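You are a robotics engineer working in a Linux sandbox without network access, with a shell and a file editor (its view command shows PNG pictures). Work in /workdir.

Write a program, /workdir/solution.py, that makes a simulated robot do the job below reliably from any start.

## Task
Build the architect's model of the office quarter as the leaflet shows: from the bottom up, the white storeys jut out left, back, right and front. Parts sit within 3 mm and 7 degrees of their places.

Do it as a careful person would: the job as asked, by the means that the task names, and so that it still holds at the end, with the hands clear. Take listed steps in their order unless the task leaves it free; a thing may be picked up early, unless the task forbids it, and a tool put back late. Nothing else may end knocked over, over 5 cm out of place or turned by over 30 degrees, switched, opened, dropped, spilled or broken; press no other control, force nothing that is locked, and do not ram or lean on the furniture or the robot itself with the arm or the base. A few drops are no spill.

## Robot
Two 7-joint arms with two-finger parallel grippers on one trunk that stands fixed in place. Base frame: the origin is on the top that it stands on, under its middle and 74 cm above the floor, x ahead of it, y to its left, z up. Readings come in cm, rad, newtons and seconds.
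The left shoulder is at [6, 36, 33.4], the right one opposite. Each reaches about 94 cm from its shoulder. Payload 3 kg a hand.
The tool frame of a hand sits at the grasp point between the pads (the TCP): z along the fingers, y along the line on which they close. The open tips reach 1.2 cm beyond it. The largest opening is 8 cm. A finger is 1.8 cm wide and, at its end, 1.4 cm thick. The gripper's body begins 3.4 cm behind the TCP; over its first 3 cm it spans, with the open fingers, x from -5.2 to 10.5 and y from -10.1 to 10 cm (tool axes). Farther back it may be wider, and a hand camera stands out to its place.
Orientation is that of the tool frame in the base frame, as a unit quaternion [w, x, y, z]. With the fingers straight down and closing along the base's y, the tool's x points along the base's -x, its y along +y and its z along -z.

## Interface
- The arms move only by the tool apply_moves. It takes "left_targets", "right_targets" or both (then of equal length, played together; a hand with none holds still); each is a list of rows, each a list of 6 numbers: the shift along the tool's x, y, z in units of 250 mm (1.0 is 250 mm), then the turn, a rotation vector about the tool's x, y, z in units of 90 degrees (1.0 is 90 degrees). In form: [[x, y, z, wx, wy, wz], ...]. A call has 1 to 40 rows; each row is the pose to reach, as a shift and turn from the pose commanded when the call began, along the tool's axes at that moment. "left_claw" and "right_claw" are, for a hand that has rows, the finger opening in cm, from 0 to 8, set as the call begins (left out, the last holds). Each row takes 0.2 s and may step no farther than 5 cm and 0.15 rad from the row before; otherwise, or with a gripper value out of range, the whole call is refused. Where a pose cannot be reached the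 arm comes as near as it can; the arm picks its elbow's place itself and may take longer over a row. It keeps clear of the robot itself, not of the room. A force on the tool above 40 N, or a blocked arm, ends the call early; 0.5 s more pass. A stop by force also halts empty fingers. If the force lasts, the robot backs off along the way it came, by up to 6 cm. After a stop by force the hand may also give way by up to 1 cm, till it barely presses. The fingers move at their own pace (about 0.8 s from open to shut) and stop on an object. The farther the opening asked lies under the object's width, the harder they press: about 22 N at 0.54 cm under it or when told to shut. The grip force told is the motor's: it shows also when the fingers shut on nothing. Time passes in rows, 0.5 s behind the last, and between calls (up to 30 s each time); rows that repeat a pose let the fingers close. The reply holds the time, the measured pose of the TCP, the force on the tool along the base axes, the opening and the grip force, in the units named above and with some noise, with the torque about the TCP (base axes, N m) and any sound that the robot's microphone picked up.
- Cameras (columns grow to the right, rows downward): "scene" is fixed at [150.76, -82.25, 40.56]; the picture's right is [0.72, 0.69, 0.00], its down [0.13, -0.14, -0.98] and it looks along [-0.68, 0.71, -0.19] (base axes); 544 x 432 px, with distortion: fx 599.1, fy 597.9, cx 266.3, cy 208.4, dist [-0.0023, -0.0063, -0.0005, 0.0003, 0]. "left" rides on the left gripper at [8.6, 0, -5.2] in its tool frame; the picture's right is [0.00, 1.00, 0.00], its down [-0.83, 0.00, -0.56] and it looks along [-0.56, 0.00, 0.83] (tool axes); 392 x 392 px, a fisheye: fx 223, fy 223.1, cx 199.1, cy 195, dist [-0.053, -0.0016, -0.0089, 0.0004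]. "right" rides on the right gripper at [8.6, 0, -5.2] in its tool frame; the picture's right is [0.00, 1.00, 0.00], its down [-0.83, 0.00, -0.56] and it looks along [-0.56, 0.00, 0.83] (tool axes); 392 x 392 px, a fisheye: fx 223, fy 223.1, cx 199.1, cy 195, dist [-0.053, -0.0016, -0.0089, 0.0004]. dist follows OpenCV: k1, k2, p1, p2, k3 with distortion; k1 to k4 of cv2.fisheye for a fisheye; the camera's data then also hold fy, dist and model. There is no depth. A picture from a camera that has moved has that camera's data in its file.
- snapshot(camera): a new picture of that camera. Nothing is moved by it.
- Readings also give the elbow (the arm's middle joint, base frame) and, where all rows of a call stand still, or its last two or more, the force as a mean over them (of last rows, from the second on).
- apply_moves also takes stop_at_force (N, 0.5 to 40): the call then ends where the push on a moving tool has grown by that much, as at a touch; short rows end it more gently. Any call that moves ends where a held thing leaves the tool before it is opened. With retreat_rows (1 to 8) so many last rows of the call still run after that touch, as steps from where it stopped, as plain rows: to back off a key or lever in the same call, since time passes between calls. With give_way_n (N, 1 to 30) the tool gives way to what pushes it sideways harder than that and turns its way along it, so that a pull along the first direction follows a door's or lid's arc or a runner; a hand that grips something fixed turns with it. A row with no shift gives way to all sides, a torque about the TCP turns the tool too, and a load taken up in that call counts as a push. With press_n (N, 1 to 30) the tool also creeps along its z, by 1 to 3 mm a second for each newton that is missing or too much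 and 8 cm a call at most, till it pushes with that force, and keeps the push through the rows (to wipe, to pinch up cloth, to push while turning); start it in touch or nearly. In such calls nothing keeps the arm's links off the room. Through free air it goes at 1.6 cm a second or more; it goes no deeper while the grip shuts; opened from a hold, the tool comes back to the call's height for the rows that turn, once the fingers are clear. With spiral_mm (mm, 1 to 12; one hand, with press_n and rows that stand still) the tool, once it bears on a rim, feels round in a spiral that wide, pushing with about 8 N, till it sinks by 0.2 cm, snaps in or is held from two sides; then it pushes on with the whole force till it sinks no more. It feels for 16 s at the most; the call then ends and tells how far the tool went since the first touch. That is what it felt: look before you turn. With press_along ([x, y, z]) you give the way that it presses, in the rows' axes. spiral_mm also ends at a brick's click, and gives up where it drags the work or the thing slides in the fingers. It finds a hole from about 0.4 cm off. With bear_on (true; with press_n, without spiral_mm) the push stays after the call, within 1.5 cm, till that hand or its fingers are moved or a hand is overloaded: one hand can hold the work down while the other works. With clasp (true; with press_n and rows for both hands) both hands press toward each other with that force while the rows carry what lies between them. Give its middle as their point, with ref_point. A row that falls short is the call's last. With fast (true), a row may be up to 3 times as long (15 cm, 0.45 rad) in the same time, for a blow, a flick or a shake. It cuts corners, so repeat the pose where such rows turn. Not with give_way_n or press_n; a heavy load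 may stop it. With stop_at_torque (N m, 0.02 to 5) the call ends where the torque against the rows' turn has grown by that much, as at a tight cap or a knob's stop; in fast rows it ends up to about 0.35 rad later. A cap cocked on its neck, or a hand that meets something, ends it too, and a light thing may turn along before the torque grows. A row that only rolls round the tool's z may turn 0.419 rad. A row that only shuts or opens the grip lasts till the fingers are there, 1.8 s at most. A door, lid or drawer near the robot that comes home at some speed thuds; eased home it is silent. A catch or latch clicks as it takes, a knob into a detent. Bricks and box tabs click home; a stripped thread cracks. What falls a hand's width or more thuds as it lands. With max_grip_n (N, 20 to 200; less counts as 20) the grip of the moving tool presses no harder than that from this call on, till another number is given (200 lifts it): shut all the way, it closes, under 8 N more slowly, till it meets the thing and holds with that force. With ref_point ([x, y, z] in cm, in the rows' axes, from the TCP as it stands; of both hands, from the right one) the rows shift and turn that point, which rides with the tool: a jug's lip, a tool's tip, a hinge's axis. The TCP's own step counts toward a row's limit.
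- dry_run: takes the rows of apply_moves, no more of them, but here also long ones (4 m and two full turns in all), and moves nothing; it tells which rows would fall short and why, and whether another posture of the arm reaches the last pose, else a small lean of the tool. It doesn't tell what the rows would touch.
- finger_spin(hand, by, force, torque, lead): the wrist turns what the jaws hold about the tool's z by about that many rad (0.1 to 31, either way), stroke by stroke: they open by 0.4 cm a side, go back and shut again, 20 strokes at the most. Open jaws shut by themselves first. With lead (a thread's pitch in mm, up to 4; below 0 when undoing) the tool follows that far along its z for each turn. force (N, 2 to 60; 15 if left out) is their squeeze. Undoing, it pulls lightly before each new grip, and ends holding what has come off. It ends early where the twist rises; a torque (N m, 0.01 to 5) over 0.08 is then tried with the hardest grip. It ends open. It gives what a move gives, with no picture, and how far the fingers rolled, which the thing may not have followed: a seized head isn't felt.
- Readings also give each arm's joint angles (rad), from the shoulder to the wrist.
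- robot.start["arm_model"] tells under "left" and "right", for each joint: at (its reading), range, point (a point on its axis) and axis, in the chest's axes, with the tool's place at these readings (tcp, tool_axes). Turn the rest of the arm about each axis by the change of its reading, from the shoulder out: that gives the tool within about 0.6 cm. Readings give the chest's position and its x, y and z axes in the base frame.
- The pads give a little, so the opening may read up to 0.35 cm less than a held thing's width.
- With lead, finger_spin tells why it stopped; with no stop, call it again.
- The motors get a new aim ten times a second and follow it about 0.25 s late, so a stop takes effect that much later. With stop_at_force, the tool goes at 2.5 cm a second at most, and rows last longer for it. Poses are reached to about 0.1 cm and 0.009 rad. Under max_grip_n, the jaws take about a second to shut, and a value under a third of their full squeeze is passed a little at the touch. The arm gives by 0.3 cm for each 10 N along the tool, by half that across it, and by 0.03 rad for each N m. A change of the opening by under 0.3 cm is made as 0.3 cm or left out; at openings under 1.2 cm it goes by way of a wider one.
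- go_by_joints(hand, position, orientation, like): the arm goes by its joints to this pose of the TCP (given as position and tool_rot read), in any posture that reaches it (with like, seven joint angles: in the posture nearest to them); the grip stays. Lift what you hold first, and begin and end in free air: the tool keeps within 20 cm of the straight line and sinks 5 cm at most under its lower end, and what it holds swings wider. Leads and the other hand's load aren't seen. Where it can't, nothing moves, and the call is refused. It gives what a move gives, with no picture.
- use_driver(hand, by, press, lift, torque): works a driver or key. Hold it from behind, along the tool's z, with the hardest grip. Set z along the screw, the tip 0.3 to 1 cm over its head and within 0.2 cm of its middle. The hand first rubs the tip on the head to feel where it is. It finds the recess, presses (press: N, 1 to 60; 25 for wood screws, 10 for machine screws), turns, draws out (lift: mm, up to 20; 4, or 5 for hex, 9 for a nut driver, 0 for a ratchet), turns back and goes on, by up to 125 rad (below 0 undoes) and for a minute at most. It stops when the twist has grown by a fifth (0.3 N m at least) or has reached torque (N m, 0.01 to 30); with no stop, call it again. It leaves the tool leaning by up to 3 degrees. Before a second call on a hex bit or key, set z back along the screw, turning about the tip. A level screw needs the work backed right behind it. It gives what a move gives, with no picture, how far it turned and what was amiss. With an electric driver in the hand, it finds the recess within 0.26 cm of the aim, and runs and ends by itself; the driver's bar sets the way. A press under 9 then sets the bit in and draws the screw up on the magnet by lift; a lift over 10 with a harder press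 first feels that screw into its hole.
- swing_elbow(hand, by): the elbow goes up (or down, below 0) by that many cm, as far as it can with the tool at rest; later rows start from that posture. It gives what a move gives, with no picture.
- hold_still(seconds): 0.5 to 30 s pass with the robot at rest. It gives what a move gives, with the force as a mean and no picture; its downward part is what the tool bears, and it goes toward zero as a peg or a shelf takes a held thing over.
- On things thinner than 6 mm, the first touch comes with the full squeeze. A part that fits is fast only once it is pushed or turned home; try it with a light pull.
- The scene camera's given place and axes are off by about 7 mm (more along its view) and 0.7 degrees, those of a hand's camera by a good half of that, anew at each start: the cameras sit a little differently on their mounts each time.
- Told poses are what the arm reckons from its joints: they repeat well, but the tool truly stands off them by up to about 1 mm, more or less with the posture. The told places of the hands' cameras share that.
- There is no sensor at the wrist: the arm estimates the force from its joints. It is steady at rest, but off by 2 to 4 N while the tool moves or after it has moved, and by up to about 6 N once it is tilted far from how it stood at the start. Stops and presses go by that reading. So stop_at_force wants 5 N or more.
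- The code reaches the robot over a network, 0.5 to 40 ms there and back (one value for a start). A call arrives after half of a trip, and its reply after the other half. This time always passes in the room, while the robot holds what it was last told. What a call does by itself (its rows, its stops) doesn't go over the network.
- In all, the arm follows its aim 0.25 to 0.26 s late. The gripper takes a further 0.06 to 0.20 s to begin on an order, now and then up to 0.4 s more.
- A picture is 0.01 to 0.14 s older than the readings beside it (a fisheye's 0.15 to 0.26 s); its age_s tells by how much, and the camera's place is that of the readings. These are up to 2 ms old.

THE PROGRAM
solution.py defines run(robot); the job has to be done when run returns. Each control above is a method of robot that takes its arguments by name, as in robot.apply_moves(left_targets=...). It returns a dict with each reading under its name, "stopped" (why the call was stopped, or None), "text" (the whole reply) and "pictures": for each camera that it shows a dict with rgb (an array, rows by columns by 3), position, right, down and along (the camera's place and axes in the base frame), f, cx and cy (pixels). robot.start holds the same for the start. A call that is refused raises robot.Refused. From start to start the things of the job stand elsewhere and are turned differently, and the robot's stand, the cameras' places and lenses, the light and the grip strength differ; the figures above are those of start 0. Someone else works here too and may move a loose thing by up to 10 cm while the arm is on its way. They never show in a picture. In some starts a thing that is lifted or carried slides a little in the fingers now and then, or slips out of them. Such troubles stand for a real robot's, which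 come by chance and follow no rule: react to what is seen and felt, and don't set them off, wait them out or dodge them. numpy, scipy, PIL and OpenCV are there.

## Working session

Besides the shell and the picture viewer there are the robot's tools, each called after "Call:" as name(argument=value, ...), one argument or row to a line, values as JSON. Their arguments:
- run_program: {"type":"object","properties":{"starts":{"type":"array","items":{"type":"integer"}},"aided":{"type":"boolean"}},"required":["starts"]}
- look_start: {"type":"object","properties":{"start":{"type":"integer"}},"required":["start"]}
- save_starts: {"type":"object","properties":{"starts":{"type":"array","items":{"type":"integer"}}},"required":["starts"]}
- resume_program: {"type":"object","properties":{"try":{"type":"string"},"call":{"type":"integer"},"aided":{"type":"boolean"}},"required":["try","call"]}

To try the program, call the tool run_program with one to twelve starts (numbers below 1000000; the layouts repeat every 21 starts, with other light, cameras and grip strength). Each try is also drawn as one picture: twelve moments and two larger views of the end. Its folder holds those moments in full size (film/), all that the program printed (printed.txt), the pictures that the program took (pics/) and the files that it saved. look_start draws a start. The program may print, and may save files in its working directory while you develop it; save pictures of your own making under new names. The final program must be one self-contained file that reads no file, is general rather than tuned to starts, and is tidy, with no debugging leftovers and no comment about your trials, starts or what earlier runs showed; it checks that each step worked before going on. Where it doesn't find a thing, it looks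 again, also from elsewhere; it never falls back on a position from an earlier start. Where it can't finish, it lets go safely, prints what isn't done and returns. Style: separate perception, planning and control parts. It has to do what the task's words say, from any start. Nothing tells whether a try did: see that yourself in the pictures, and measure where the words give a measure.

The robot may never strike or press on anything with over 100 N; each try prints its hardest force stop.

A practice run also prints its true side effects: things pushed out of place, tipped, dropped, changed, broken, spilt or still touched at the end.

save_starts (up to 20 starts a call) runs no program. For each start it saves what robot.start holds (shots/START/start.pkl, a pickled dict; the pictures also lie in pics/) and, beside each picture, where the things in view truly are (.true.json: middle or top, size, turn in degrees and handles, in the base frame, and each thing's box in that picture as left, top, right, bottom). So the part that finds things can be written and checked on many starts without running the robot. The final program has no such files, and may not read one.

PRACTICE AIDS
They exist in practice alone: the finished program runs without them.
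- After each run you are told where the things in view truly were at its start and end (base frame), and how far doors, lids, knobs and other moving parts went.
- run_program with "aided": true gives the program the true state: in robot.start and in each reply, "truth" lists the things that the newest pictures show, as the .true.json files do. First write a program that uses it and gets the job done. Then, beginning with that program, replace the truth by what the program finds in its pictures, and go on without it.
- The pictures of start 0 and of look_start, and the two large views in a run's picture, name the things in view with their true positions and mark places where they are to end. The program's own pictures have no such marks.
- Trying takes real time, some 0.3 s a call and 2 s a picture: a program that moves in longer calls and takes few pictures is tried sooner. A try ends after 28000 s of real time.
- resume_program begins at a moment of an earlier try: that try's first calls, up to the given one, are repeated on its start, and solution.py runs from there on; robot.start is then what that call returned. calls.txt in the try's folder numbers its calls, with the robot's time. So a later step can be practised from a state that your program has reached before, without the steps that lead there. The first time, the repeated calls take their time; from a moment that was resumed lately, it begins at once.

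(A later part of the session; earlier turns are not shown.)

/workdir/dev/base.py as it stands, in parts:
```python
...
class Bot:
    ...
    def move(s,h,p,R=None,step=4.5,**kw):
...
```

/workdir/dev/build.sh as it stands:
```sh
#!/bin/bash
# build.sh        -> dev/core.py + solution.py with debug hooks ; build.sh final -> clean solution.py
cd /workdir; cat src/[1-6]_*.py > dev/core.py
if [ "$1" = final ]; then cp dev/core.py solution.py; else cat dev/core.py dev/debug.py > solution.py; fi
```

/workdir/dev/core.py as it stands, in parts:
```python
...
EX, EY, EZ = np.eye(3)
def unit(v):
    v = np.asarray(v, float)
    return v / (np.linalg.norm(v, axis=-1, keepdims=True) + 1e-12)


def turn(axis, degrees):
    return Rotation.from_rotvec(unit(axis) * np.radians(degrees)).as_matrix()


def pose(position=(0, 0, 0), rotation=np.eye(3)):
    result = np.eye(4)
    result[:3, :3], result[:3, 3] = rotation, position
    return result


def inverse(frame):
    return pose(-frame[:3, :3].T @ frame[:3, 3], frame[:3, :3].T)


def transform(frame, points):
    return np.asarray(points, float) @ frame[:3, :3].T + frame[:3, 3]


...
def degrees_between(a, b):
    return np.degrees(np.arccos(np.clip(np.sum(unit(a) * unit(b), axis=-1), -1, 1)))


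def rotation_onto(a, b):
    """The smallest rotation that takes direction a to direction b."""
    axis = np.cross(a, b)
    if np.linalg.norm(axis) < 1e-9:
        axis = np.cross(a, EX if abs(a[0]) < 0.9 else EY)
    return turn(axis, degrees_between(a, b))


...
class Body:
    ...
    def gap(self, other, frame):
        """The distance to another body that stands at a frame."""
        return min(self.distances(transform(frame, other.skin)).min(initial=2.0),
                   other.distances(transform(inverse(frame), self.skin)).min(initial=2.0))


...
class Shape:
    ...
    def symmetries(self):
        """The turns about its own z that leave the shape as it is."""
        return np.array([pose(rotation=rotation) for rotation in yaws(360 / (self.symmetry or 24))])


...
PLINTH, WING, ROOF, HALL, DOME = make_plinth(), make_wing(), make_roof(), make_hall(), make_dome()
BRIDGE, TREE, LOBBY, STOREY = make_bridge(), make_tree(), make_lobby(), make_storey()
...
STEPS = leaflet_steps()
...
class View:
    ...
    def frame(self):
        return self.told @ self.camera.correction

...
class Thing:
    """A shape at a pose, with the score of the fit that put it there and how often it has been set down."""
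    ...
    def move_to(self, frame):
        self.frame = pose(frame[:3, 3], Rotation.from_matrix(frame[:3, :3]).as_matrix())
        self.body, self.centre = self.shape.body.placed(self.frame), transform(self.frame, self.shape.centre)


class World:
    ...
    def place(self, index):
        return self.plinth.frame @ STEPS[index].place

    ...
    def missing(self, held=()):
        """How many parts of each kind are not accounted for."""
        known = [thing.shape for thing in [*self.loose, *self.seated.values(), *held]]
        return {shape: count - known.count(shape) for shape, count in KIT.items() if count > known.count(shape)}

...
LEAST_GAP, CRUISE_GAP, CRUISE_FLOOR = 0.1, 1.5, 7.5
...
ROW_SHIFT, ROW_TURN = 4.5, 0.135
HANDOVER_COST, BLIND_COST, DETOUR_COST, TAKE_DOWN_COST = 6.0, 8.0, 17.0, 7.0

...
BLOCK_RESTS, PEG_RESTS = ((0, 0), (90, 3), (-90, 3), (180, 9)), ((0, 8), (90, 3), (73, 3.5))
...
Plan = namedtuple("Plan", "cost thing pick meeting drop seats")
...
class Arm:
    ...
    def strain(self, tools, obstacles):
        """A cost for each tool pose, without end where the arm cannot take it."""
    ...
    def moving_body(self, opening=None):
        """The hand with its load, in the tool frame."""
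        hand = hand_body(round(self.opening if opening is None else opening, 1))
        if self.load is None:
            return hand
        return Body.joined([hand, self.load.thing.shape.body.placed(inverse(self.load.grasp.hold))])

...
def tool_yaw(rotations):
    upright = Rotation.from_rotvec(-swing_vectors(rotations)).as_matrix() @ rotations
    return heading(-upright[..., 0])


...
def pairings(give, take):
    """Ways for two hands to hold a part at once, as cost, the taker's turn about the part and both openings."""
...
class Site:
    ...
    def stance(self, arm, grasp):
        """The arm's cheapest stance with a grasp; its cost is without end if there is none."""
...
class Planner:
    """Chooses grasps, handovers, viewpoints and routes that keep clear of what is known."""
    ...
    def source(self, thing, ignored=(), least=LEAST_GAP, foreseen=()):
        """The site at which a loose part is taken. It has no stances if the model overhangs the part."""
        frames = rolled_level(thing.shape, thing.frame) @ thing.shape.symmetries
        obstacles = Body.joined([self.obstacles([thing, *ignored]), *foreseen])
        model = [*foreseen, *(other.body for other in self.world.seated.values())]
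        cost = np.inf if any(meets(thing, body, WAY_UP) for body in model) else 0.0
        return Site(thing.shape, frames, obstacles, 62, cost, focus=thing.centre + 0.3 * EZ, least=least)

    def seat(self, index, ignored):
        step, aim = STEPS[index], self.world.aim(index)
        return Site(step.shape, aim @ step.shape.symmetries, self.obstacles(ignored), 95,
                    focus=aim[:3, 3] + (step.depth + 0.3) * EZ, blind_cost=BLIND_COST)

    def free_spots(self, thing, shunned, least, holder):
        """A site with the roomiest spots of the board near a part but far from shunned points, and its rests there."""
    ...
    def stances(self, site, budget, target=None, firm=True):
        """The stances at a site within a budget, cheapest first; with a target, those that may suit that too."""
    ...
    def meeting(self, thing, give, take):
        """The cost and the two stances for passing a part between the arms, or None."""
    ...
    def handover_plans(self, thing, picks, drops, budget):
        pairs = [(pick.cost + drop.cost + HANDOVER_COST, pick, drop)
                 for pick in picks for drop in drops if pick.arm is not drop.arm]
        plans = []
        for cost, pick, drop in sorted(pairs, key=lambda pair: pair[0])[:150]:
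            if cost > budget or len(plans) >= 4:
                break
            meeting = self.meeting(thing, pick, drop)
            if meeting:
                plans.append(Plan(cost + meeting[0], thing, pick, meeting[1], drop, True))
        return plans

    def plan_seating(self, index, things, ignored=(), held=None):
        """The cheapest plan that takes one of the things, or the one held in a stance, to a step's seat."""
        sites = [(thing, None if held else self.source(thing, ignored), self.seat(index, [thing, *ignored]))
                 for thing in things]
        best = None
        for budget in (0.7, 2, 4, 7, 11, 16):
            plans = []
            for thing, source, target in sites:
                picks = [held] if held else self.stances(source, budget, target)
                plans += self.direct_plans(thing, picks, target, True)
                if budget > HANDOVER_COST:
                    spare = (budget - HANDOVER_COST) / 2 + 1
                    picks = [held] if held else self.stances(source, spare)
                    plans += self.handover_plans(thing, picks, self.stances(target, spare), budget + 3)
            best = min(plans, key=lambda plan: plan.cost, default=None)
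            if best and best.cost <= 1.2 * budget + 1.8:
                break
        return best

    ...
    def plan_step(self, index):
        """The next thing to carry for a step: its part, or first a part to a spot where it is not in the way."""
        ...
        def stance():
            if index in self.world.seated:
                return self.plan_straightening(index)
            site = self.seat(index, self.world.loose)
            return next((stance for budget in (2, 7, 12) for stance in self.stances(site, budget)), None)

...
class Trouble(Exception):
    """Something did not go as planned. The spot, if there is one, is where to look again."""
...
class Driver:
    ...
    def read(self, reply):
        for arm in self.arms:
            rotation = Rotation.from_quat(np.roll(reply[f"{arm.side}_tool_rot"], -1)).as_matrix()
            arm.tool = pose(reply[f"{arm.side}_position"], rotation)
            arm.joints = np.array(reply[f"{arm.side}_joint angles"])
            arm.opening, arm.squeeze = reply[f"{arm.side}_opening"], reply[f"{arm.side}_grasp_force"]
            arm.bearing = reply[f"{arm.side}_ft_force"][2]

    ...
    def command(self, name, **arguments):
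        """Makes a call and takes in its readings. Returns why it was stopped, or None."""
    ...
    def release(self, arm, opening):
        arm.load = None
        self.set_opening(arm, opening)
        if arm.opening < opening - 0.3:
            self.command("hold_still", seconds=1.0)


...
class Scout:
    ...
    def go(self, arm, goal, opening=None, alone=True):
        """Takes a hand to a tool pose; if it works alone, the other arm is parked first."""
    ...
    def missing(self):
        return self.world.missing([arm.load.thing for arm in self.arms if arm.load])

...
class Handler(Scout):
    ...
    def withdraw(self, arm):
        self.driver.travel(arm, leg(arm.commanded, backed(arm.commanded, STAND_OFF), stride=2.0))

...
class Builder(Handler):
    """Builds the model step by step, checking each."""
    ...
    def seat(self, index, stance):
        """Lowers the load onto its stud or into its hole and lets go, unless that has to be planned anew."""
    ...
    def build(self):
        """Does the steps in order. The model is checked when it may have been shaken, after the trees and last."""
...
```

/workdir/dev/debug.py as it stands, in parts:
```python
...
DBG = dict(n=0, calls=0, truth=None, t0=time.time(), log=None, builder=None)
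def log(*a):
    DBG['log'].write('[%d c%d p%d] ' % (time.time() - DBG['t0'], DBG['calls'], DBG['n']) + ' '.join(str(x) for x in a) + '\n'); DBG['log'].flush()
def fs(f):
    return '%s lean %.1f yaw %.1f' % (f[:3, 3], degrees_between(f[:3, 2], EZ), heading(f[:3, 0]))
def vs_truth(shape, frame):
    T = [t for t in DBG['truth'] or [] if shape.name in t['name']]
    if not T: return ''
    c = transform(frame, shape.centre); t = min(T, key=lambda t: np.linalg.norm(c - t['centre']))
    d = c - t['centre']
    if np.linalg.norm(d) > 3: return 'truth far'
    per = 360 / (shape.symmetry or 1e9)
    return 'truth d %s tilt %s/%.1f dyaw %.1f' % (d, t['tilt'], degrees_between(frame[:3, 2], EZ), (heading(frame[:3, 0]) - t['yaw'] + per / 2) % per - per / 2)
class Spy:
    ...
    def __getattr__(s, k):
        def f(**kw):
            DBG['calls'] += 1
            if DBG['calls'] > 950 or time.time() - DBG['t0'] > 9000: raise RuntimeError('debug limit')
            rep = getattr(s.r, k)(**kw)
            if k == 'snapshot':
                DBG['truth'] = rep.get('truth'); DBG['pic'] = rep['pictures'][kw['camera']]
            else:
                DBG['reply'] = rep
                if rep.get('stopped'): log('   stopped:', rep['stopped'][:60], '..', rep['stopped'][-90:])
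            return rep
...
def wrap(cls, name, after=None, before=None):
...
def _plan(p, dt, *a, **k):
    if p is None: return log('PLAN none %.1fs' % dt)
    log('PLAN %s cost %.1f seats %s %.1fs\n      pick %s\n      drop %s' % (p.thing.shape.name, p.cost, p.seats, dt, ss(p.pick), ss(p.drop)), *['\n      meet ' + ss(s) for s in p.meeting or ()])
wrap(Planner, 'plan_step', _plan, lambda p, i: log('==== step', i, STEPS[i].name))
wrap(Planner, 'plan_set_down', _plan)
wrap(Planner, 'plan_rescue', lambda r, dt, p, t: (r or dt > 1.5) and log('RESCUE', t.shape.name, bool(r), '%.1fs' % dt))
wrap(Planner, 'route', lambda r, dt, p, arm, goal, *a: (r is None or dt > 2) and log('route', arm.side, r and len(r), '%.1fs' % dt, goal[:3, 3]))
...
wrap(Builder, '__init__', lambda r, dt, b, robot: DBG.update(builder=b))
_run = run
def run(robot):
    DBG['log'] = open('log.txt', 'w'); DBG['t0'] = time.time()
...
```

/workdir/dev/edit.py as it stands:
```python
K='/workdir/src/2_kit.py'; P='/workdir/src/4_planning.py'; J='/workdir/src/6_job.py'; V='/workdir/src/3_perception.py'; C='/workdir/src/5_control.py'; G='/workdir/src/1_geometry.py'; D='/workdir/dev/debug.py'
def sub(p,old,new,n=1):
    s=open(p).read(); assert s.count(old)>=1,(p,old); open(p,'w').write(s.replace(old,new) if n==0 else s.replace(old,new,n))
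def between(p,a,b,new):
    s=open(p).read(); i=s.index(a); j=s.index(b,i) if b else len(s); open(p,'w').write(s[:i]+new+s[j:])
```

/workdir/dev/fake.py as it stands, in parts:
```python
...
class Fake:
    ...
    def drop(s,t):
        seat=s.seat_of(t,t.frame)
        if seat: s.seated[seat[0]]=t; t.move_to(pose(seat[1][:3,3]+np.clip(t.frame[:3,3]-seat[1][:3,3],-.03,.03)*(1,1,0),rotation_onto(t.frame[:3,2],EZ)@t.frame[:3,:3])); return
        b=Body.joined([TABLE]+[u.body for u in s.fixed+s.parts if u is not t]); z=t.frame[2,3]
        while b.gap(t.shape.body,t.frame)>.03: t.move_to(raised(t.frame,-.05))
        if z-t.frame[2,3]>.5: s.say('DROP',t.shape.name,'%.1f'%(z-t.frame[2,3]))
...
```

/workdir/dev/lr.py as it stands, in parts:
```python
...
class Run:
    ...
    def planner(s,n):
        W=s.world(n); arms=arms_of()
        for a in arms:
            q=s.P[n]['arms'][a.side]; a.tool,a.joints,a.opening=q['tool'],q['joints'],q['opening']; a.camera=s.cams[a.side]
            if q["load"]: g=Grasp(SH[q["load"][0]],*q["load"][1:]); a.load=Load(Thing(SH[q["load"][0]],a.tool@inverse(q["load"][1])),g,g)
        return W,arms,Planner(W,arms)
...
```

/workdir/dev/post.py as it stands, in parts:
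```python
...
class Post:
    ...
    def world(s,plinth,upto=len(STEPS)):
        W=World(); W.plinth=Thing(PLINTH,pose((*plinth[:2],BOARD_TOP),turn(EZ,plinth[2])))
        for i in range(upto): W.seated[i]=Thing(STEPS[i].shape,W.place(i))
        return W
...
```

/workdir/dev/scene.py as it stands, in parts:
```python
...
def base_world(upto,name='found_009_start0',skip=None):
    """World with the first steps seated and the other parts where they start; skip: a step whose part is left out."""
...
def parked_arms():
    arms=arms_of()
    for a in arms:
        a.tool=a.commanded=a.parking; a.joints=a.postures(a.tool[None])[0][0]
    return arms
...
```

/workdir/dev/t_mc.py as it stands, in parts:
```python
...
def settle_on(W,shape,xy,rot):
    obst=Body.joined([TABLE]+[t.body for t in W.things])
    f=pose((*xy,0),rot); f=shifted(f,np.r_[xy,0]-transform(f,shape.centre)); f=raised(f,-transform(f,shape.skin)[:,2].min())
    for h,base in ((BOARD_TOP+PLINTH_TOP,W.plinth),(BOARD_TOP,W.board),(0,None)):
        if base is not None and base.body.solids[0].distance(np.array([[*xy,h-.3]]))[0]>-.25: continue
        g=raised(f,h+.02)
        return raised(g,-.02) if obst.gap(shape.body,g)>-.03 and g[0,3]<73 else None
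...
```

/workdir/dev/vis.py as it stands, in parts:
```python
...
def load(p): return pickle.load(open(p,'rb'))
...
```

```bash
cd /workdir/dev; cat > t_side.py <<'E'
from t_mc import *
def stage(i,rot,xy=(55,38)):
    W,o=base_world(i,'found_009_start0',skip=i); sh=STEPS[i].shape
    W.loose=[]; f=settle_on(W,sh,xy,rot); t=Thing(sh,f); W.loose=[t]
    return W,t,Planner(W,parked_arms())
if __name__=='__main__':
  for i,rot in ((0,turn(EX,90)),(11,turn(EX,90)),(15,turn(EX,90))):
    W,t,P=stage(i,rot); t0=time.time()
    src,tg=P.source(t),P.seat(i,[t])
    picks=P.stances(src,6); drops=P.stances(tg,6)
    print(STEPS[i].name,len(picks),len(drops),'widths',{s.grasp.width for s in picks},{s.grasp.width for s in drops})
    pairs=sorted(((p.cost+d.cost,p,d) for p in picks for d in drops if p.arm is not d.arm),key=lambda x:x[0])
    ok=[]
    for n,(c,p,d) in enumerate(pairs):
        if time.time()-t0>120 or len(ok)>3: break
        pr=pairings(p.grasp,d.grasp)
        if pr:
            m=P.meeting(t,p,d); ok.append(n); print('  pair',n,'of',len(pairs),'cost %.1f'%c,'pairing %.1f'%pr[0][0],'meeting',m and round(m[0],1),'give',p.grasp.hold[:3,3],p.grasp.hold[:3,2],'take',d.grasp.hold[:3,3],d.grasp.hold[:3,2])
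    print('  tried',n)
E
python t_side.py
```

```text
lower wing floor 64 208 widths {2} {4.4}
  pair 1192 of 5760 cost 5.5 pairing 2.8 meeting 3.7 give [2.692 2.291 1.   ] [-0.259 -0.966  0.   ] take [-0.189  0.     1.705] [ 0.259  0.    -0.966]
  pair 1193 of 5760 cost 5.5 pairing 2.8 meeting 3.7 give [-2.692 -2.291  1.   ] [0.259 0.966 0.   ] take [-0.189  0.     1.705] [ 0.259  0.    -0.966]
  pair 1194 of 5760 cost 5.5 pairing 2.8 meeting 3.7 give [2.692 2.291 1.   ] [-0.259 -0.966  0.   ] take [0.189 0.    1.705] [-0.259  0.    -0.966]
  pair 1195 of 5760 cost 5.5 pairing 2.8 meeting 3.7 give [-2.692 -2.291  1.   ] [0.259 0.966 0.   ] take [0.189 0.    1.705] [-0.259  0.    -0.966]
  tried 1196
storey jutting left 158 187 widths {2.4} {5}
  pair 638 of 15642 cost 4.6 pairing 4.1 meeting 6.8 give [3.785 0.319 1.2  ] [-0.259 -0.966  0.   ] take [-1.1   0.    1.53] [-0.  0. -1.]
  pair 758 of 15642 cost 4.7 pairing 4.1 meeting 7.0 give [3.785 1.519 1.2  ] [-0.259 -0.966  0.   ] take [-1.1   0.    1.53] [-0.  0. -1.]
  pair 855 of 15642 cost 4.7 pairing 4.0 meeting 5.8 give [3.7  0.33 1.2 ] [ 0. -1.  0.] take [-1.185  0.     1.519] [ 0.259  0.    -0.966]
  pair 1003 of 15642 cost 4.9 pairing 2.2 meeting 4.0 give [3.7  1.53 1.2 ] [ 0. -1.  0.] take [-1.185  0.     1.519] [ 0.259  0.    -0.966]
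  tried 1004
roof garden 408 144 widths {1.6, 5} {5}
  pair 592 of 29376 cost 2.3 pairing 1.0 meeting 1.9 give [-1.53  0.    0.8 ] [1. 0. 0.] take [ 0.   -1.2   1.53] [ 0.  0. -1.]
  pair 593 of 29376 cost 2.3 pairing 1.0 meeting 1.9 give [-1.53  0.    0.8 ] [1. 0. 0.] take [1.2  0.   1.53] [-0.  0. -1.]
  pair 594 of 29376 cost 2.3 pairing 1.0 meeting 1.9 give [-1.53  0.    0.8 ] [1. 0. 0.] take [0.   1.2  1.53] [ 0. -0. -1.]
  pair 595 of 29376 cost 2.3 pairing 1.0 meeting 1.9 give [-1.53  0.    0.8 ] [1. 0. 0.] take [-1.2   0.    1.53] [ 0.  0. -1.]
  tried 596
```

```bash
cd /workdir/dev; cat > /tmp/e4.py <<'E'
import sys; sys.path.insert(0,'/workdir/dev')
from edit import *
sub(P,'''        for cost, pick, drop in sorted(pairs, key=lambda pair: pair[0])[:150]:
            if cost > budget or len(plans) >= 4:
''','''        for rank, (cost, pick, drop) in enumerate(sorted(pairs, key=lambda pair: pair[0])):
            if cost > budget or len(plans) >= 4 or rank >= (150 if plans else 4000) + 1000 * (rank > 150):
''')
E
cat > /tmp/e4.py <<'E'
import sys; sys.path.insert(0,'/workdir/dev')
from edit import *
sub(P,'''        for cost, pick, drop in sorted(pairs, key=lambda pair: pair[0])[:150]:
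''','''        for cost, pick, drop in sorted(pairs, key=lambda pair: pair[0])[:4000]:
''')
E
python /tmp/e4.py && cd /workdir && cat src/[1-6]_*.py > dev/core.py; cd dev
grep -n "def rest\|def stable\|RESTS\|def attitudes\|def lying" -A22 ../src/3_perception.py | head -70
cat > t_att.py <<'E'
from t_side import *
def rests(shape):
    """Stable resting rotations, from the convex hull."""
    h=ConvexHull(shape.corners); out=[]; com=shape.anchor if shape is not TREE else np.array([0,0,3.3])
    if shape is DOME: com=np.array([0,0,1.25])
    eq=np.unique(h.equations.round(3),axis=0)
    for e in eq:
        n=unit(e[:3]); pts=shape.corners[np.abs(shape.corners@n+e[3])<.01]; R=rotation_onto(n,-EZ)
        q=(pts@R.T)[:,:2]; c=(R@com)[:2]
        try: hh=ConvexHull(q)
        except Exception: continue
        m=-(hh.equations[:,:2]@c+hh.equations[:,2]).max()
        if m>.1 and not any(any(degrees_between(S[:3,:3]@n,n2)<13 for S in shape.symmetries) for n2,_ in out): out.append((n,R))
    return out
if __name__=='__main__':
  for i in (0,1,2,3,4,5,10,11,13,15,16)[int(sys.argv[1])::2]:
    sh=STEPS[i].shape
    for n,R in rests(sh):
        if n[2]<-.99: continue
        W,t,P=stage(i,turn(EZ,35)@R,(55,38) if i<10 else (55,-14)); t0=time.time(); out=[]
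        for _ in range(3):
            p=P.plan_step(i)
            if p is None: out.append('NONE'); break
            if p.seats: out.append('%s %.1f'%('handover' if p.meeting else 'direct',p.cost)); break
            out.append('move(%.0f)'%degrees_between(p.drop.frame[:3,2],EZ)); t.move_to(p.drop.frame); t.moves+=1
        print(i,STEPS[i].name,'down',n.round(2),out,'%.0fs'%(time.time()-t0),flush=True)
E
export OMP_NUM_THREADS=1 OPENBLAS_NUM_THREADS=1; timeout 560 python t_att.py 0 > /tmp/a0.txt 2>&1 & timeout 560 python t_att.py 1 > /tmp/a1.txt 2>&1; wait; sort -n /tmp/a[01].txt
```

```text
411:def rest_rotations(shape):
412-    """Rotations in which a part may lie about: on any face or, if it is round, with its axis any way."""
413-    step = np.degrees(0.6 / shape.radius)
414-    if shape.is_round:
415-        step *= 1 if shape.is_peg else 2
416-        return np.vstack([yaws(step / max(np.sin(np.radians(lean)), 0.01)) @ turn(EX, lean)
417-                          for lean in np.arange(0, 181, 15 if shape.is_peg else 30)])
418-    faces = [np.eye(3), turn(EX, 180), turn(EX, 90), turn(EY, 90), turn(EY, -90)][:4 if shape.symmetry < 4 else 3]
419-    return np.vstack([yaws(step, end=360 / (shape.symmetry if index < 2 else 1)) @ face
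420-                      for index, face in enumerate(faces)])
421-
422-
423-def lookalikes(shape, frame):
424-    """The poses that leave most of the shape's edges where they are: turned over, or slid along its length."""
425-    turns = [turn(EX, 180)] + [turn(EY, 180), turn(EZ, 180)] * (shape.symmetry == 1)
426-    slides = [-0.7, 0.7] * (shape.symmetry in (1, 2))
427-    return ([frame @ anchored(shape, shape.anchor, rotation) for rotation in turns]
428-            + [frame @ pose(EX * slide) for slide in slides])
429-
430-
431-def best_views(views, point, solids, count):
432-    """The nearest views that show a point, from places that are not all alike."""
433-    views = [view for view in views if view.covers(view.project(point), 25) and view.sees(point[None], solids)[0]]
0 lower wing floor down [ 0.   -0.39  0.92] ['move(180)', 'move(180)', 'move(180)'] 38s
0 lower wing floor down [ 0. -1.  0.] ['handover 15.2'] 8s
0 lower wing floor down [-1. -0. -0.] ['handover 10.5'] 6s
0 lower wing floor down [0. 0. 1.] ['move(180)', 'move(180)', 'move(180)'] 41s
1 upper wing floor down [ 0.   -0.39  0.92] ['move(180)', 'move(180)', 'move(180)'] 41s
1 upper wing floor down [ 0. -1.  0.] ['handover 15.1'] 8s
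1 upper wing floor down [-1. -0. -0.] ['handover 10.3'] 7s
1 upper wing floor down [0. 0. 1.] ['move(180)', 'move(180)', 'move(180)'] 44s
2 solar roof down [ 0. -1.  0.] ['move(90)', 'move(90)', 'move(90)'] 87s
2 solar roof down [-0. -0.  1.] ['handover 14.5'] 5s
2 solar roof down [-1. -0. -0.] ['handover 10.5'] 8s
3 round hall down [ 0. -0.  1.] ['handover 13.7'] 1s
3 round hall down [-0.98 -0.19 -0.  ] ['direct 11.6'] 2s
5 footbridge down [ 0. -1.  0.] ['handover 14.4'] 4s
5 footbridge down [-1. -0. -0.] ['handover 10.0'] 2s
5 footbridge down [0. 0. 1.] ['handover 16.0'] 3s
10 lobby block down [-1. -0. -0.] ['handover 10.0'] 6s
10 lobby block down [0. 0. 1.] ['move(180)', 'move(180)', 'move(180)'] 56s
11 storey jutting left down [ 0.  1. -0.] ['handover 14.6'] 6s
11 storey jutting left down [ 0. -1.  0.] ['handover 16.0'] 8s
11 storey jutting left down [ 0.15 -0.    0.99] ['move(180)', 'move(180)', 'handover 14.4'] 30s
11 storey jutting left down [ 1. -0. -0.] ['handover 10.4'] 4s
11 storey jutting left down [-1. -0. -0.] ['handover 9.2'] 2s
13 storey jutting right down [ 0.  1. -0.] ['handover 14.3'] 6s
13 storey jutting right down [ 0. -1.  0.] ['handover 15.3'] 8s
13 storey jutting right down [ 0.15 -0.    0.99] ['handover 15.2'] 7s
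13 storey jutting right down [ 1. -0. -0.] ['handover 9.2'] 2s
13 storey jutting right down [-1. -0. -0.] ['handover 10.4'] 7s
15 roof garden down [-1. -0. -0.] ['handover 10.2'] 12s
15 roof garden down [0. 0. 1.] ['move(180)', 'move(180)', 'move(180)'] 57s
16 tower top down [-0. -0.  1.] ['move(180)', 'move(180)', 'move(180)'] 66s
16 tower top down [-1. -0. -0.] ['handover 10.0'] 7s
```

```bash
cd /workdir/dev; cat > /tmp/q.py <<'E'
import sys; sys.path.insert(0,'/workdir/dev')
from t_side import *
cases=((0,turn(EX,180)),(2,turn(EX,90)),(10,turn(EX,180)),(15,turn(EX,180)),(16,turn(EX,180)),(0,turn(EX,157)))
for i,rot in cases[int(sys.argv[1])::2]:
    W,t,P=stage(i,turn(EZ,35)@rot,(55,38) if i<10 else (55,-14)); t0=time.time()
    src,tg=P.source(t),P.seat(i,[t])
    picks=P.stances(src,6); drops=P.stances(tg,6)
    print(STEPS[i].name,len(picks),len(drops),'%.0fs'%(time.time()-t0))
    pairs=sorted(((p.cost+d.cost,p,d) for p in picks for d in drops if p.arm is not d.arm),key=lambda x:x[0])
    ok=[];nm=0
    for n,(c,p,d) in enumerate(pairs):
        if time.time()-t0>150 or len(ok)>2: break
        pr=pairings(p.grasp,d.grasp)
        if pr:
            m=P.meeting(t,p,d); nm+=1
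            if m or nm<3: print('  pair',n,'of',len(pairs),'cost %.1f'%c,'pairing %.1f'%pr[0][0],'meeting',m and round(m[0],1),'give',p.grasp.hold[:3,3],p.grasp.hold[:3,2],'take',d.grasp.hold[:3,3],d.grasp.hold[:3,2],'%.0fs'%(time.time()-t0))
            if m: ok.append(n)
    print('  tried',n,'meetings',nm)
E
export OMP_NUM_THREADS=1 OPENBLAS_NUM_THREADS=1; python /tmp/q.py 0 > /tmp/a0.txt 2>&1 & python /tmp/q.py 1 > /tmp/a1.txt 2>&1; wait; cat /tmp/a[01].txt
```

```text
lower wing floor 172 208 5s
  pair 7208 of 15480 cost 5.1 pairing 4.3 meeting 6.0 give [-1.035  0.     0.714] [-0.5    0.     0.866] take [1.492 0.    2.091] [-0.259  0.    -0.966] 8s
  pair 7209 of 15480 cost 5.1 pairing 4.3 meeting 6.0 give [1.035 0.    0.714] [0.5   0.    0.866] take [1.492 0.    2.091] [-0.259  0.    -0.966] 8s
  pair 7210 of 15480 cost 5.1 pairing 4.3 meeting 6.0 give [-1.035  0.     0.714] [-0.5    0.     0.866] take [-1.492  0.     2.091] [ 0.259  0.    -0.966] 8s
  tried 7211 meetings 3
lobby block 432 232 8s
  pair 23120 of 50112 cost 4.7 pairing 1.6 meeting 3.3 give [0.    0.233 0.867] [ 0.    -0.707  0.707] take [0.   0.   1.83] [-0.  0. -1.] 13s
  pair 23121 of 50112 cost 4.7 pairing 1.6 meeting 3.3 give [0.    0.233 0.867] [ 0.    -0.707  0.707] take [ 0.   -0.    1.83] [ 0.  0. -1.] 13s
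  pair 23122 of 50112 cost 4.7 pairing 1.6 meeting 3.3 give [0.    0.233 0.867] [ 0.    -0.707  0.707] take [-0.    0.    1.83] [ 0.  0. -1.] 13s
  tried 23123 meetings 3
tower top 356 424 10s
  pair 30000 of 75472 cost 4.9 pairing 3.2 meeting 5.0 give [-1.011  0.     0.495] [-0.259  0.     0.966] take [1.565 0.    1.832] [-0.5    0.    -0.866] 17s
  pair 30001 of 75472 cost 4.9 pairing 3.2 meeting 5.0 give [0.    1.011 0.495] [0.    0.259 0.966] take [1.565 0.    1.832] [-0.5    0.    -0.866] 17s
  pair 30002 of 75472 cost 4.9 pairing 3.2 meeting 5.0 give [1.011 0.    0.495] [0.259 0.    0.966] take [1.565 0.    1.832] [-0.5    0.    -0.866] 17s
  tried 30003 meetings 3
solar roof 646 112 12s
  pair 5304 of 33592 cost 5.0 pairing 2.5 meeting 3.3 give [-2.485 -0.319  0.75 ] [0.259 0.966 0.   ] take [2.4  0.   1.48] [-0.  0. -1.] 19s
  pair 5305 of 33592 cost 5.0 pairing 2.5 meeting 3.3 give [2.485 0.319 0.75 ] [-0.259 -0.966  0.   ] take [2.4  0.   1.48] [-0.  0. -1.] 19s
  pair 5306 of 33592 cost 5.0 pairing 2.5 meeting 3.3 give [-2.485 -0.319  0.75 ] [0.259 0.966 0.   ] take [-2.4   0.    1.48] [ 0.  0. -1.] 19s
  tried 5307 meetings 3
roof garden 432 144 8s
  pair 15664 of 31104 cost 4.9 pairing 1.7 meeting 3.5 give [-1.115  0.     0.481] [-0.259  0.     0.966] take [1.765 0.    1.779] [-0.5    0.    -0.866] 11s
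  pair 15665 of 31104 cost 4.9 pairing 1.7 meeting 3.5 give [0.    1.115 0.481] [0.    0.259 0.966] take [1.765 0.    1.779] [-0.5    0.    -0.866] 12s
  pair 15666 of 31104 cost 4.9 pairing 1.7 meeting 3.5 give [-1.115  0.     0.481] [-0.259  0.     0.966] take [0.    1.765 1.779] [ 0.    -0.5   -0.866] 12s
  tried 15667 meetings 3
lower wing floor 10 208 3s
  tried 899 meetings 0
```

```bash
cd /workdir/dev; cat > t_ho.py <<'E'
from scene import *
for name in sorted(glob.glob('found_*.pkl'))[int(sys.argv[1])::2]:
    W,_=base_world(0,name[:-4]); P=Planner(W,parked_arms()); out=[]; t0=time.time()
    for i in range(len(STEPS)):
        for _ in range(4):
            p=P.plan_step(i)
            if p is None or p.seats: break
            out.append('m'); p.thing.move_to(p.drop.frame); p.thing.moves+=1
        if p is None or not p.seats: out.append('%d:NONE'%i); W.seated[i]=Thing(STEPS[i].shape,W.place(i)); continue
        if p.meeting: out.append('%d:%.1f(%.1f)'%(i,p.cost,p.cost-p.pick.cost-p.drop.cost-6))
        W.loose.remove(p.thing); W.seated[i]=Thing(STEPS[i].shape,W.place(i))
    print(name,*out,'%.0fs'%(time.time()-t0),flush=True)
E
export OMP_NUM_THREADS=1 OPENBLAS_NUM_THREADS=1
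cp solution_v22.py core.py; python t_ho.py 0 > /tmp/a0.txt 2>&1 & python t_ho.py 1 > /tmp/a1.txt 2>&1; wait; sort /tmp/a[01].txt
cat > /tmp/e5.py <<'E'
import sys; sys.path.insert(0,'/workdir/dev')
from edit import *
between(P,'        plans = []\n        for cost, pick, drop in sorted(pairs','    def plan_seating(','''        plans, best = [], np.inf
        for cost, pick, drop in sorted(pairs, key=lambda pair: pair[0]):
            if cost > min(budget, best - GOOD_MEETING):
                break
            if any(cost + pairing[0] + 0.5 < best for pairing in pairings(pick.grasp, drop.grasp)) \\
                    and (meeting := self.meeting(thing, pick, drop)):
                plans.append(Plan(cost + meeting[0], thing, pick, meeting[1], drop, True))
                best = min(best, plans[-1].cost)
        return plans

''')
sub(P,"HANDOVER_COST, BLIND_COST, DETOUR_COST, TAKE_DOWN_COST = 6.0, 8.0, 17.0, 7.0","HANDOVER_COST, GOOD_MEETING, BLIND_COST, DETOUR_COST, TAKE_DOWN_COST = 6.0, 2.0, 8.0, 17.0, 7.0")
E
python /tmp/e5.py; cat ../src/[1-6]_*.py > core.py; python t_ho.py 0 > /tmp/a0.txt 2>&1 & python t_ho.py 1 > /tmp/a1.txt 2>&1; wait; echo; sort /tmp/a[01].txt
```

```text
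found_008_start0.pkl m 8:10.4(1.6) m 9:9.8(1.6) 22s
found_008_start10.pkl 7:10.2(1.6) 8:10.5(1.8) 9:13.8(0.9) 24s
found_008_start15.pkl 8:10.0(1.6) 9:12.6(1.5) 18s
found_008_start16.pkl 8:10.1(1.6) m 9:9.8(1.6) 24s
found_008_start7.pkl 6:10.7(0.9) 7:10.6(1.6) m 8:10.9(1.8) m 9:10.0(1.6) 17:12.2(2.0) 33s
found_008_start8.pkl m 5:17.7(6.2) 7:9.8(1.6) 8:13.2(2.0) m 9:9.9(1.6) 33s
found_009_start0.pkl m 8:9.7(1.6) m 9:10.5(1.6) 19s
found_009_start1.pkl 7:10.6(1.8) 8:14.6(1.5) m 9:9.9(1.6) 18s
found_009_start10.pkl 7:10.2(1.6) 8:10.5(1.8) m 9:9.5(1.6) 22s

found_008_start0.pkl m 8:10.4(1.6) m 9:9.8(1.6) 21s
found_008_start10.pkl 7:10.2(1.6) 8:10.5(1.8) 9:13.8(1.1) 23s
found_008_start15.pkl 8:10.0(1.6) 9:12.6(1.5) 16s
found_008_start16.pkl 8:10.1(1.6) m 9:9.8(1.6) 22s
found_008_start7.pkl 6:10.8(1.6) 7:10.9(1.6) m 8:10.9(1.8) m 9:10.0(1.6) 17:12.2(2.0) 30s
found_008_start8.pkl m 5:13.9(1.8) 7:9.8(1.6) 8:13.2(2.0) m 9:9.9(1.6) 30s
found_009_start0.pkl m 8:9.7(1.6) m 9:10.5(1.6) 20s
found_009_start1.pkl 7:10.6(1.8) 8:14.6(1.5) m 9:9.9(1.6) 18s
found_009_start10.pkl 7:10.2(1.6) 8:10.5(1.8) m 9:9.5(1.6) 22s
```

```bash
cd /workdir; cat src/[1-6]_*.py | diff - dev/core.py && echo "core = src"; diff -q solution.py dev/solution_v22.py && echo "solution = v22"
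cd dev; export OMP_NUM_THREADS=1 OPENBLAS_NUM_THREADS=1; timeout 560 python t_att.py 0 > /tmp/a0.txt 2>&1 & timeout 560 python t_att.py 1 > /tmp/a1.txt 2>&1; wait; sort -n /tmp/a[01].txt
```

```text
core = src
solution = v22
0 lower wing floor down [ 0.   -0.39  0.92] ['move(180)', 'handover 13.4'] 16s
0 lower wing floor down [ 0. -1.  0.] ['handover 13.7'] 8s
0 lower wing floor down [-1. -0. -0.] ['handover 10.5'] 8s
0 lower wing floor down [0. 0. 1.] ['handover 13.4'] 8s
1 upper wing floor down [ 0.   -0.39  0.92] ['move(180)', 'handover 13.3'] 17s
1 upper wing floor down [ 0. -1.  0.] ['handover 13.6'] 9s
1 upper wing floor down [-1. -0. -0.] ['handover 10.3'] 8s
1 upper wing floor down [0. 0. 1.] ['handover 13.3'] 8s
2 solar roof down [ 0. -1.  0.] ['handover 13.2'] 21s
2 solar roof down [-0. -0.  1.] ['handover 14.4'] 6s
2 solar roof down [-1. -0. -0.] ['handover 10.5'] 9s
3 round hall down [ 0. -0.  1.] ['handover 13.7'] 1s
3 round hall down [-0.98 -0.19 -0.  ] ['direct 11.6'] 3s
5 footbridge down [ 0. -1.  0.] ['handover 13.4'] 5s
5 footbridge down [-1. -0. -0.] ['handover 10.0'] 2s
5 footbridge down [0. 0. 1.] ['handover 14.8'] 4s
10 lobby block down [-1. -0. -0.] ['handover 10.0'] 6s
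10 lobby block down [0. 0. 1.] ['handover 13.3'] 21s
11 storey jutting left down [ 0.  1. -0.] ['handover 13.4'] 8s
11 storey jutting left down [ 0. -1.  0.] ['handover 14.2'] 14s
11 storey jutting left down [ 0.15 -0.    0.99] ['handover 12.7'] 6s
11 storey jutting left down [ 1. -0. -0.] ['handover 10.4'] 4s
11 storey jutting left down [-1. -0. -0.] ['handover 9.9'] 2s
13 storey jutting right down [ 0.  1. -0.] ['handover 13.5'] 9s
13 storey jutting right down [ 0. -1.  0.] ['handover 13.2'] 9s
13 storey jutting right down [ 0.15 -0.    0.99] ['handover 12.3'] 6s
13 storey jutting right down [ 1. -0. -0.] ['handover 10.0'] 2s
13 storey jutting right down [-1. -0. -0.] ['handover 10.4'] 7s
15 roof garden down [-1. -0. -0.] ['handover 10.2'] 12s
15 roof garden down [0. 0. 1.] ['handover 13.4'] 17s
16 tower top down [-0. -0.  1.] ['handover 13.5'] 26s
16 tower top down [-1. -0. -0.] ['handover 10.0'] 8s
```

```bash
cd /workdir/dev; python - <<'E'
from edit import *
sub(D,"DBG['calls'] > 950","DBG['calls'] > 2600")
sub(D,"wrap(Planner, 'plan_set_down', _plan)\n","""wrap(Planner, 'plan_set_down', lambda p, dt, *a, **k: DBG.get('quiet') or _plan(p, dt))
wrap(Planner, 'hindrances', lambda r, dt, *a: (DBG.update(quiet=False), dt > .3 and log('HINDRANCES', r, '%.0fs' % dt)), lambda *a: DBG.update(quiet=True))
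wrap(Planner, 'plan_drag', lambda d, dt, p, t: log('DRAG', t.shape.name, fs(t.frame), '%.0fs' % dt, d and '%.1f %s shift %s tool %s lean %.0f yaw %.0f' % (d.cost, d.arm.side, d.shift, d.tool[:3, 3], degrees_between(d.tool[:3, 2], -EZ), tool_yaw(d.tool[:3, :3]))))
wrap(Builder, 'look_again', lambda r, dt, b, spot: log('LOOKED', np.array(spot), '%.0fs' % dt, 'missing', [s.name for s in b.missing()], *['\\n      %s %.2f %s %s' % (x.shape.name, x.score, fs(x.frame), vs_truth(x.shape, x.frame)) for x in b.world.loose if np.linalg.norm((x.centre - spot)[:2]) < 14 and x not in b.vetted]))
""")
sub(D,"_run = run\n",open('/dev/stdin').read() if 0 else '''STAGE = {}
_seat = Builder.seat
def _staged(b, index, stance):
    """Lets go of the load over a spot in the plinth's frame (or, with None, over a free spot), once for a step."""
    if index not in STAGE:
        return _seat(b, index, stance)
    xy, yaw, tilt = STAGE.pop(index); arm = stance.arm; shape = arm.load.thing.shape; P = b.world.plinth.frame
    if xy is None:
        site = b.planner.free_spots(arm.load.thing, [], LEAST_GAP, arm); spot = transform(site.frames[0], shape.centre); xy = transform(inverse(P), spot)[:2]
    obstacles = b.planner.obstacles(); body = arm.moving_body(min(8, arm.opening + 1.5))
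    for h in np.arange(1.5, 24, 0.75):
        for spin in ([yaw, yaw + 180] if yaw is not None else range(0, 360, 45)):
            for S in shape.symmetries[::3 if shape.is_round else 1]:
                R = P[:3, :3] @ turn(EZ, spin) @ Rotation.from_rotvec(np.radians([*tilt, 0])).as_matrix() @ S[:3, :3]
                c = np.r_[transform(P, (*xy, 0))[:2], h]; tool = pose(c - R @ shape.centre, R) @ arm.load.grasp.hold
                if degrees_between(tool[:3, 2], -EZ) < 92 and obstacles.gap(body, tool) > .3 and np.isfinite(arm.strain(tool[None], obstacles)[0]):
                    try: b.go(arm, tool)
                    except NoWay: continue
                    log('STAGED', shape.name, c); print('[staged %s at %s]' % (STEPS[index].name, c))
                    b.driver.release(arm, min(8, arm.opening + 1.5)); b.driver.command('hold_still', seconds=1.0); b.withdraw(arm)
                    raise Trouble('staged drop', c)
    log('staging failed'); return _seat(b, index, stance)
Builder.seat = _staged
exec(open('/workdir/dev/stage.py').read()) if False else None
_run = run
''')
sub(D,"exec(open('/workdir/dev/stage.py').read()) if False else None\n","")
E
cat > build.sh <<'E'
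#!/bin/bash
# build.sh        -> dev/core.py + solution.py with debug hooks (+ dev/stage.py) ; build.sh final -> clean solution.py
cd /workdir; cat src/[1-6]_*.py > dev/core.py
if [ "$1" = final ]; then cp dev/core.py solution.py; else cat dev/core.py dev/debug.py dev/stage.py > solution.py; fi
E
cat > stage.py <<'E'
STAGE.update({2: ((15.2, 5.7), 90, (0, 0)), 9: ((2, -12), 90, (50, 0)), 14: ((-15.2, 4), 90, (0, 0)), 16: ((0.5, 0), None, (0, 0))})
E
bash build.sh; cd ..; python -c "import solution" && cat dev/tr.sh dev/sum.sh dev/seg.sh
```

```text
#!/bin/bash
# tr.sh RUN PATTERN LINES : log before each matching trouble
grep -E -B${3:-8} -A${4:-0} "TROUBLE.*($2)" /workdir/runs/$1/log.txt | sed -E 's/^\[[0-9]+ /[/; s/ +/ /g; s/-?0\. /0 /g; s/stopped: stopped in //; s/; the commanded pose is now the measured one//' | cut -c1-175
#!/bin/bash
# sum.sh LOGDIR : plans that are not plain, and troubles
grep -E "TROUBLE|RESCUE|FAKE|INSPECT|route|PLAN|Error|stands_home False|plinth False|meet (left|right)" $1/log.txt | awk '!(/PLAN/ && /seats True/ && $(NF-3)<5)' | grep -v "the job ends" | awk '!(/meet/ && m++%2)' | cut -c1-${2:-140}
#!/bin/bash
# seg.sh RUN FROMCALL TOCALL : compact log segment
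awk -v a=$2 -v b=$3 '/^\[[0-9]+ c/{c=substr($2,2)+0} c>=a && c<=b' /workdir/runs/$1/log.txt | grep -v "stopped: stopped in row.*force on the tool ch" | grep -vE "${4:-zzzz}" | sed -E 's/^\[[0-9]+ /[/; s/ +/ /g; s/-?0\. /0 /g' | cut -c1-${5:-170}
```

Call:
run_program(
  starts=[1029,1030],
)

```text
start 1029: the program ran to its end; ended at 2455 s after 1045 calls; force stops 0; side effects: none; picture: runs/023_start1029/film.png
truly, at the start (base frame, cm): site plinth middle [49.0, 12.8, 2.2], turned 90.0 degrees; lobby block middle [65.9, -5.8, 2.4], turned 25.0 degrees; jutting storey middle [65.5, -18.4, 2.5], turned 90.0 degrees; jutting storey middle [57.3, -16.1, 2.5], turned -7.0 degrees; jutting storey middle [57.0, -7.1, 2.5], turned 90.0 degrees; jutting storey middle [49.2, -18.4, 2.5], turned 93.0 degrees; roof garden middle [48.7, -7.2, 2.1], turned 82.0 degrees; tower top middle [36.8, -15.0, 1.9], turned -68.0 degrees; spire middle [69.9, 3.8, 2.8], turned -36.0 degrees; wing floor middle [67.2, 45.2, 2.3], turned -16.0 degrees; wing floor middle [57.0, 47.2, 2.3], turned 115.0 degrees; solar roof middle [49.0, 43.3, 1.7], turned 95.0 degrees; round hall middle [65.8, 33.5, 2.4], turned 160.0 degrees; dome middle [57.1, 30.5, 2.4], turned 161.0 degrees; footbridge middle [42.2, 39.7, 2.6], turned 76.0 degrees; model tree middle [55.5, -24.6, 2.5], turned -163.0 degrees
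truly, at the end (base frame, cm): site plinth middle [49.0, 12.8, 2.2], turned 90.0 degrees; lobby block middle [45.5, 6.8, 4.2], turned 90.0 degrees; jutting storey middle [45.6, 8.1, 11.3], turned 90.0 degrees; jutting storey middle [45.5, 5.5, 6.5], turned -90.0 degrees; jutting storey middle [44.3, 6.9, 8.9], turned -180.0 degrees; jutting storey middle [46.9, 6.9, 13.6], turned 0.0 degrees; roof garden middle [45.5, 6.8, 15.6], turned 90.0 degrees; tower top middle [45.5, 6.8, 17.3], turned 180.0 degrees; spire middle [45.5, 6.8, 20.4], turned -42.0 degrees; wing floor middle [43.0, 19.6, 6.1], turned -90.0 degrees; wing floor middle [43.0, 19.6, 4.1], turned 90.0 degrees; solar roof middle [42.9, 19.6, 7.5], turned 90.0 degrees; round hall middle [54.6, 20.6, 4.2], turned 143.0 degrees; dome middle [54.6, 20.6, 6.4], turned 146.0 degrees; footbridge middle [54.0, 12.8, 3.3], turned -90.0 degrees; model tree middle [43.4, 43.5, 2.1], turned 47.0 degrees
[staged solar roof at [43.33 27.99  7.5 ]]
solar roof: staged drop.
solar roof: no hand gets at the solar roof, so it is slid aside.
[staged tree 4 at [60.98 14.78  4.5 ]]
tree 4: staged drop.
[staged storey jutting front at [44.99 -2.38  9.75]]
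storey jutting front: staged drop.
storey jutting front: no hand gets at the storey, so it is slid aside.
[staged tower top at [48.98 13.3  14.25]]
tower top: staged drop.
tree 1: it leans in its hole.
tree 1: no hand gets at the leaning tree.
tree 1: it is in the way and comes off for a while.
Moving the tree: the tree did not stay where it was put.
footbridge: it is in the way and comes off for a while.
dome: it is in the way and comes off for a while.
solar roof: it is in the way and comes off for a while.
Moving the solar roof: the solar roof slipped out of the fingers.
dome: the dome is not where it was.
roof garden: it is in the way and comes off for a while.
storey jutting front: it is in the way and comes off for a while.
storey jutting right: it is in the way and comes off for a while.
Not done: tree 1.
2416 s, 1045 calls, 297 pictures

start 1030: the program ran to its end; ended at 1704 s after 784 calls; force stops 0; side effects: none; picture: runs/023_start1030/film.png
truly, at the start (base frame, cm): site plinth middle [49.0, 12.8, 2.2], turned 90.0 degrees; lobby block middle [64.4, -4.2, 2.4], turned 91.0 degrees; jutting storey middle [67.1, -18.4, 2.5], turned -136.0 degrees; jutting storey middle [57.5, -18.5, 2.5], turned -90.0 degrees; jutting storey middle [57.0, -7.1, 2.5], turned 90.0 degrees; jutting storey middle [48.7, -16.5, 2.5], turned -158.0 degrees; roof garden middle [47.0, -8.3, 2.1], turned -107.0 degrees; tower top middle [33.6, -15.7, 1.2], turned 158.0 degrees; spire middle [60.9, 4.8, 3.7], turned 81.0 degrees; wing floor middle [65.7, 45.8, 2.3], turned -99.0 degrees; wing floor middle [57.3, 43.3, 2.3], turned 86.0 degrees; solar roof middle [48.1, 47.5, 1.7], turned 63.0 degrees; round hall middle [65.0, 32.3, 2.4], turned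 90.0 degrees; dome middle [70.9, 10.3, 2.1], turned -72.0 degrees; footbridge middle [40.9, 31.6, 2.6], turned 33.0 degrees; model tree middle [61.6, 8.5, 2.1], turned 133.0 degrees
truly, at the end (base frame, cm): site plinth middle [49.0, 12.8, 2.2], turned 90.0 degrees; lobby block middle [45.5, 6.9, 4.2], turned 180.0 degrees; jutting storey middle [45.6, 5.6, 6.5], turned -90.0 degrees; jutting storey middle [45.1, -2.5, 2.5], turned 175.0 degrees; jutting storey middle [44.3, 6.8, 8.9], turned -180.0 degrees; jutting storey middle [45.6, 8.1, 11.3], turned 90.0 degrees; roof garden middle [47.0, -8.3, 2.1], turned -107.0 degrees; tower top middle [33.6, -15.7, 1.2], turned 158.0 degrees; spire middle [60.9, 0.3, 1.6], turned -173.0 degrees; wing floor middle [43.1, 19.6, 6.1], turned 90.0 degrees; wing floor middle [43.1, 19.6, 4.1], turned -90.0 degrees; solar roof middle [43.1, 19.7, 7.5], turned 90.0 degrees; round hall middle [54.6, 20.6, 4.2], turned 68.0 degrees; dome middle [54.6, 20.6, 6.4], turned -77.0 degrees; footbridge middle [54.0, 12.8, 3.3], turned 90.0 degrees; model tree middle [56.4, 7.0, 4.1], turned -152.0 degrees
solar roof: the solar roof slipped out of the fingers.
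round hall: the round hall slipped out of the fingers.
[staged tree 4 at [61.07 14.85  6.  ]]
tree 4: staged drop.
tree 4: it leans in its hole.
tree 4: it leans in its hole.
[staged storey jutting front at [45.04 -2.31 10.5 ]]
storey jutting front: staged drop.
Not done: storey jutting front, roof garden, tower top, spire.
1540 s, 784 calls, 241 pictures
```

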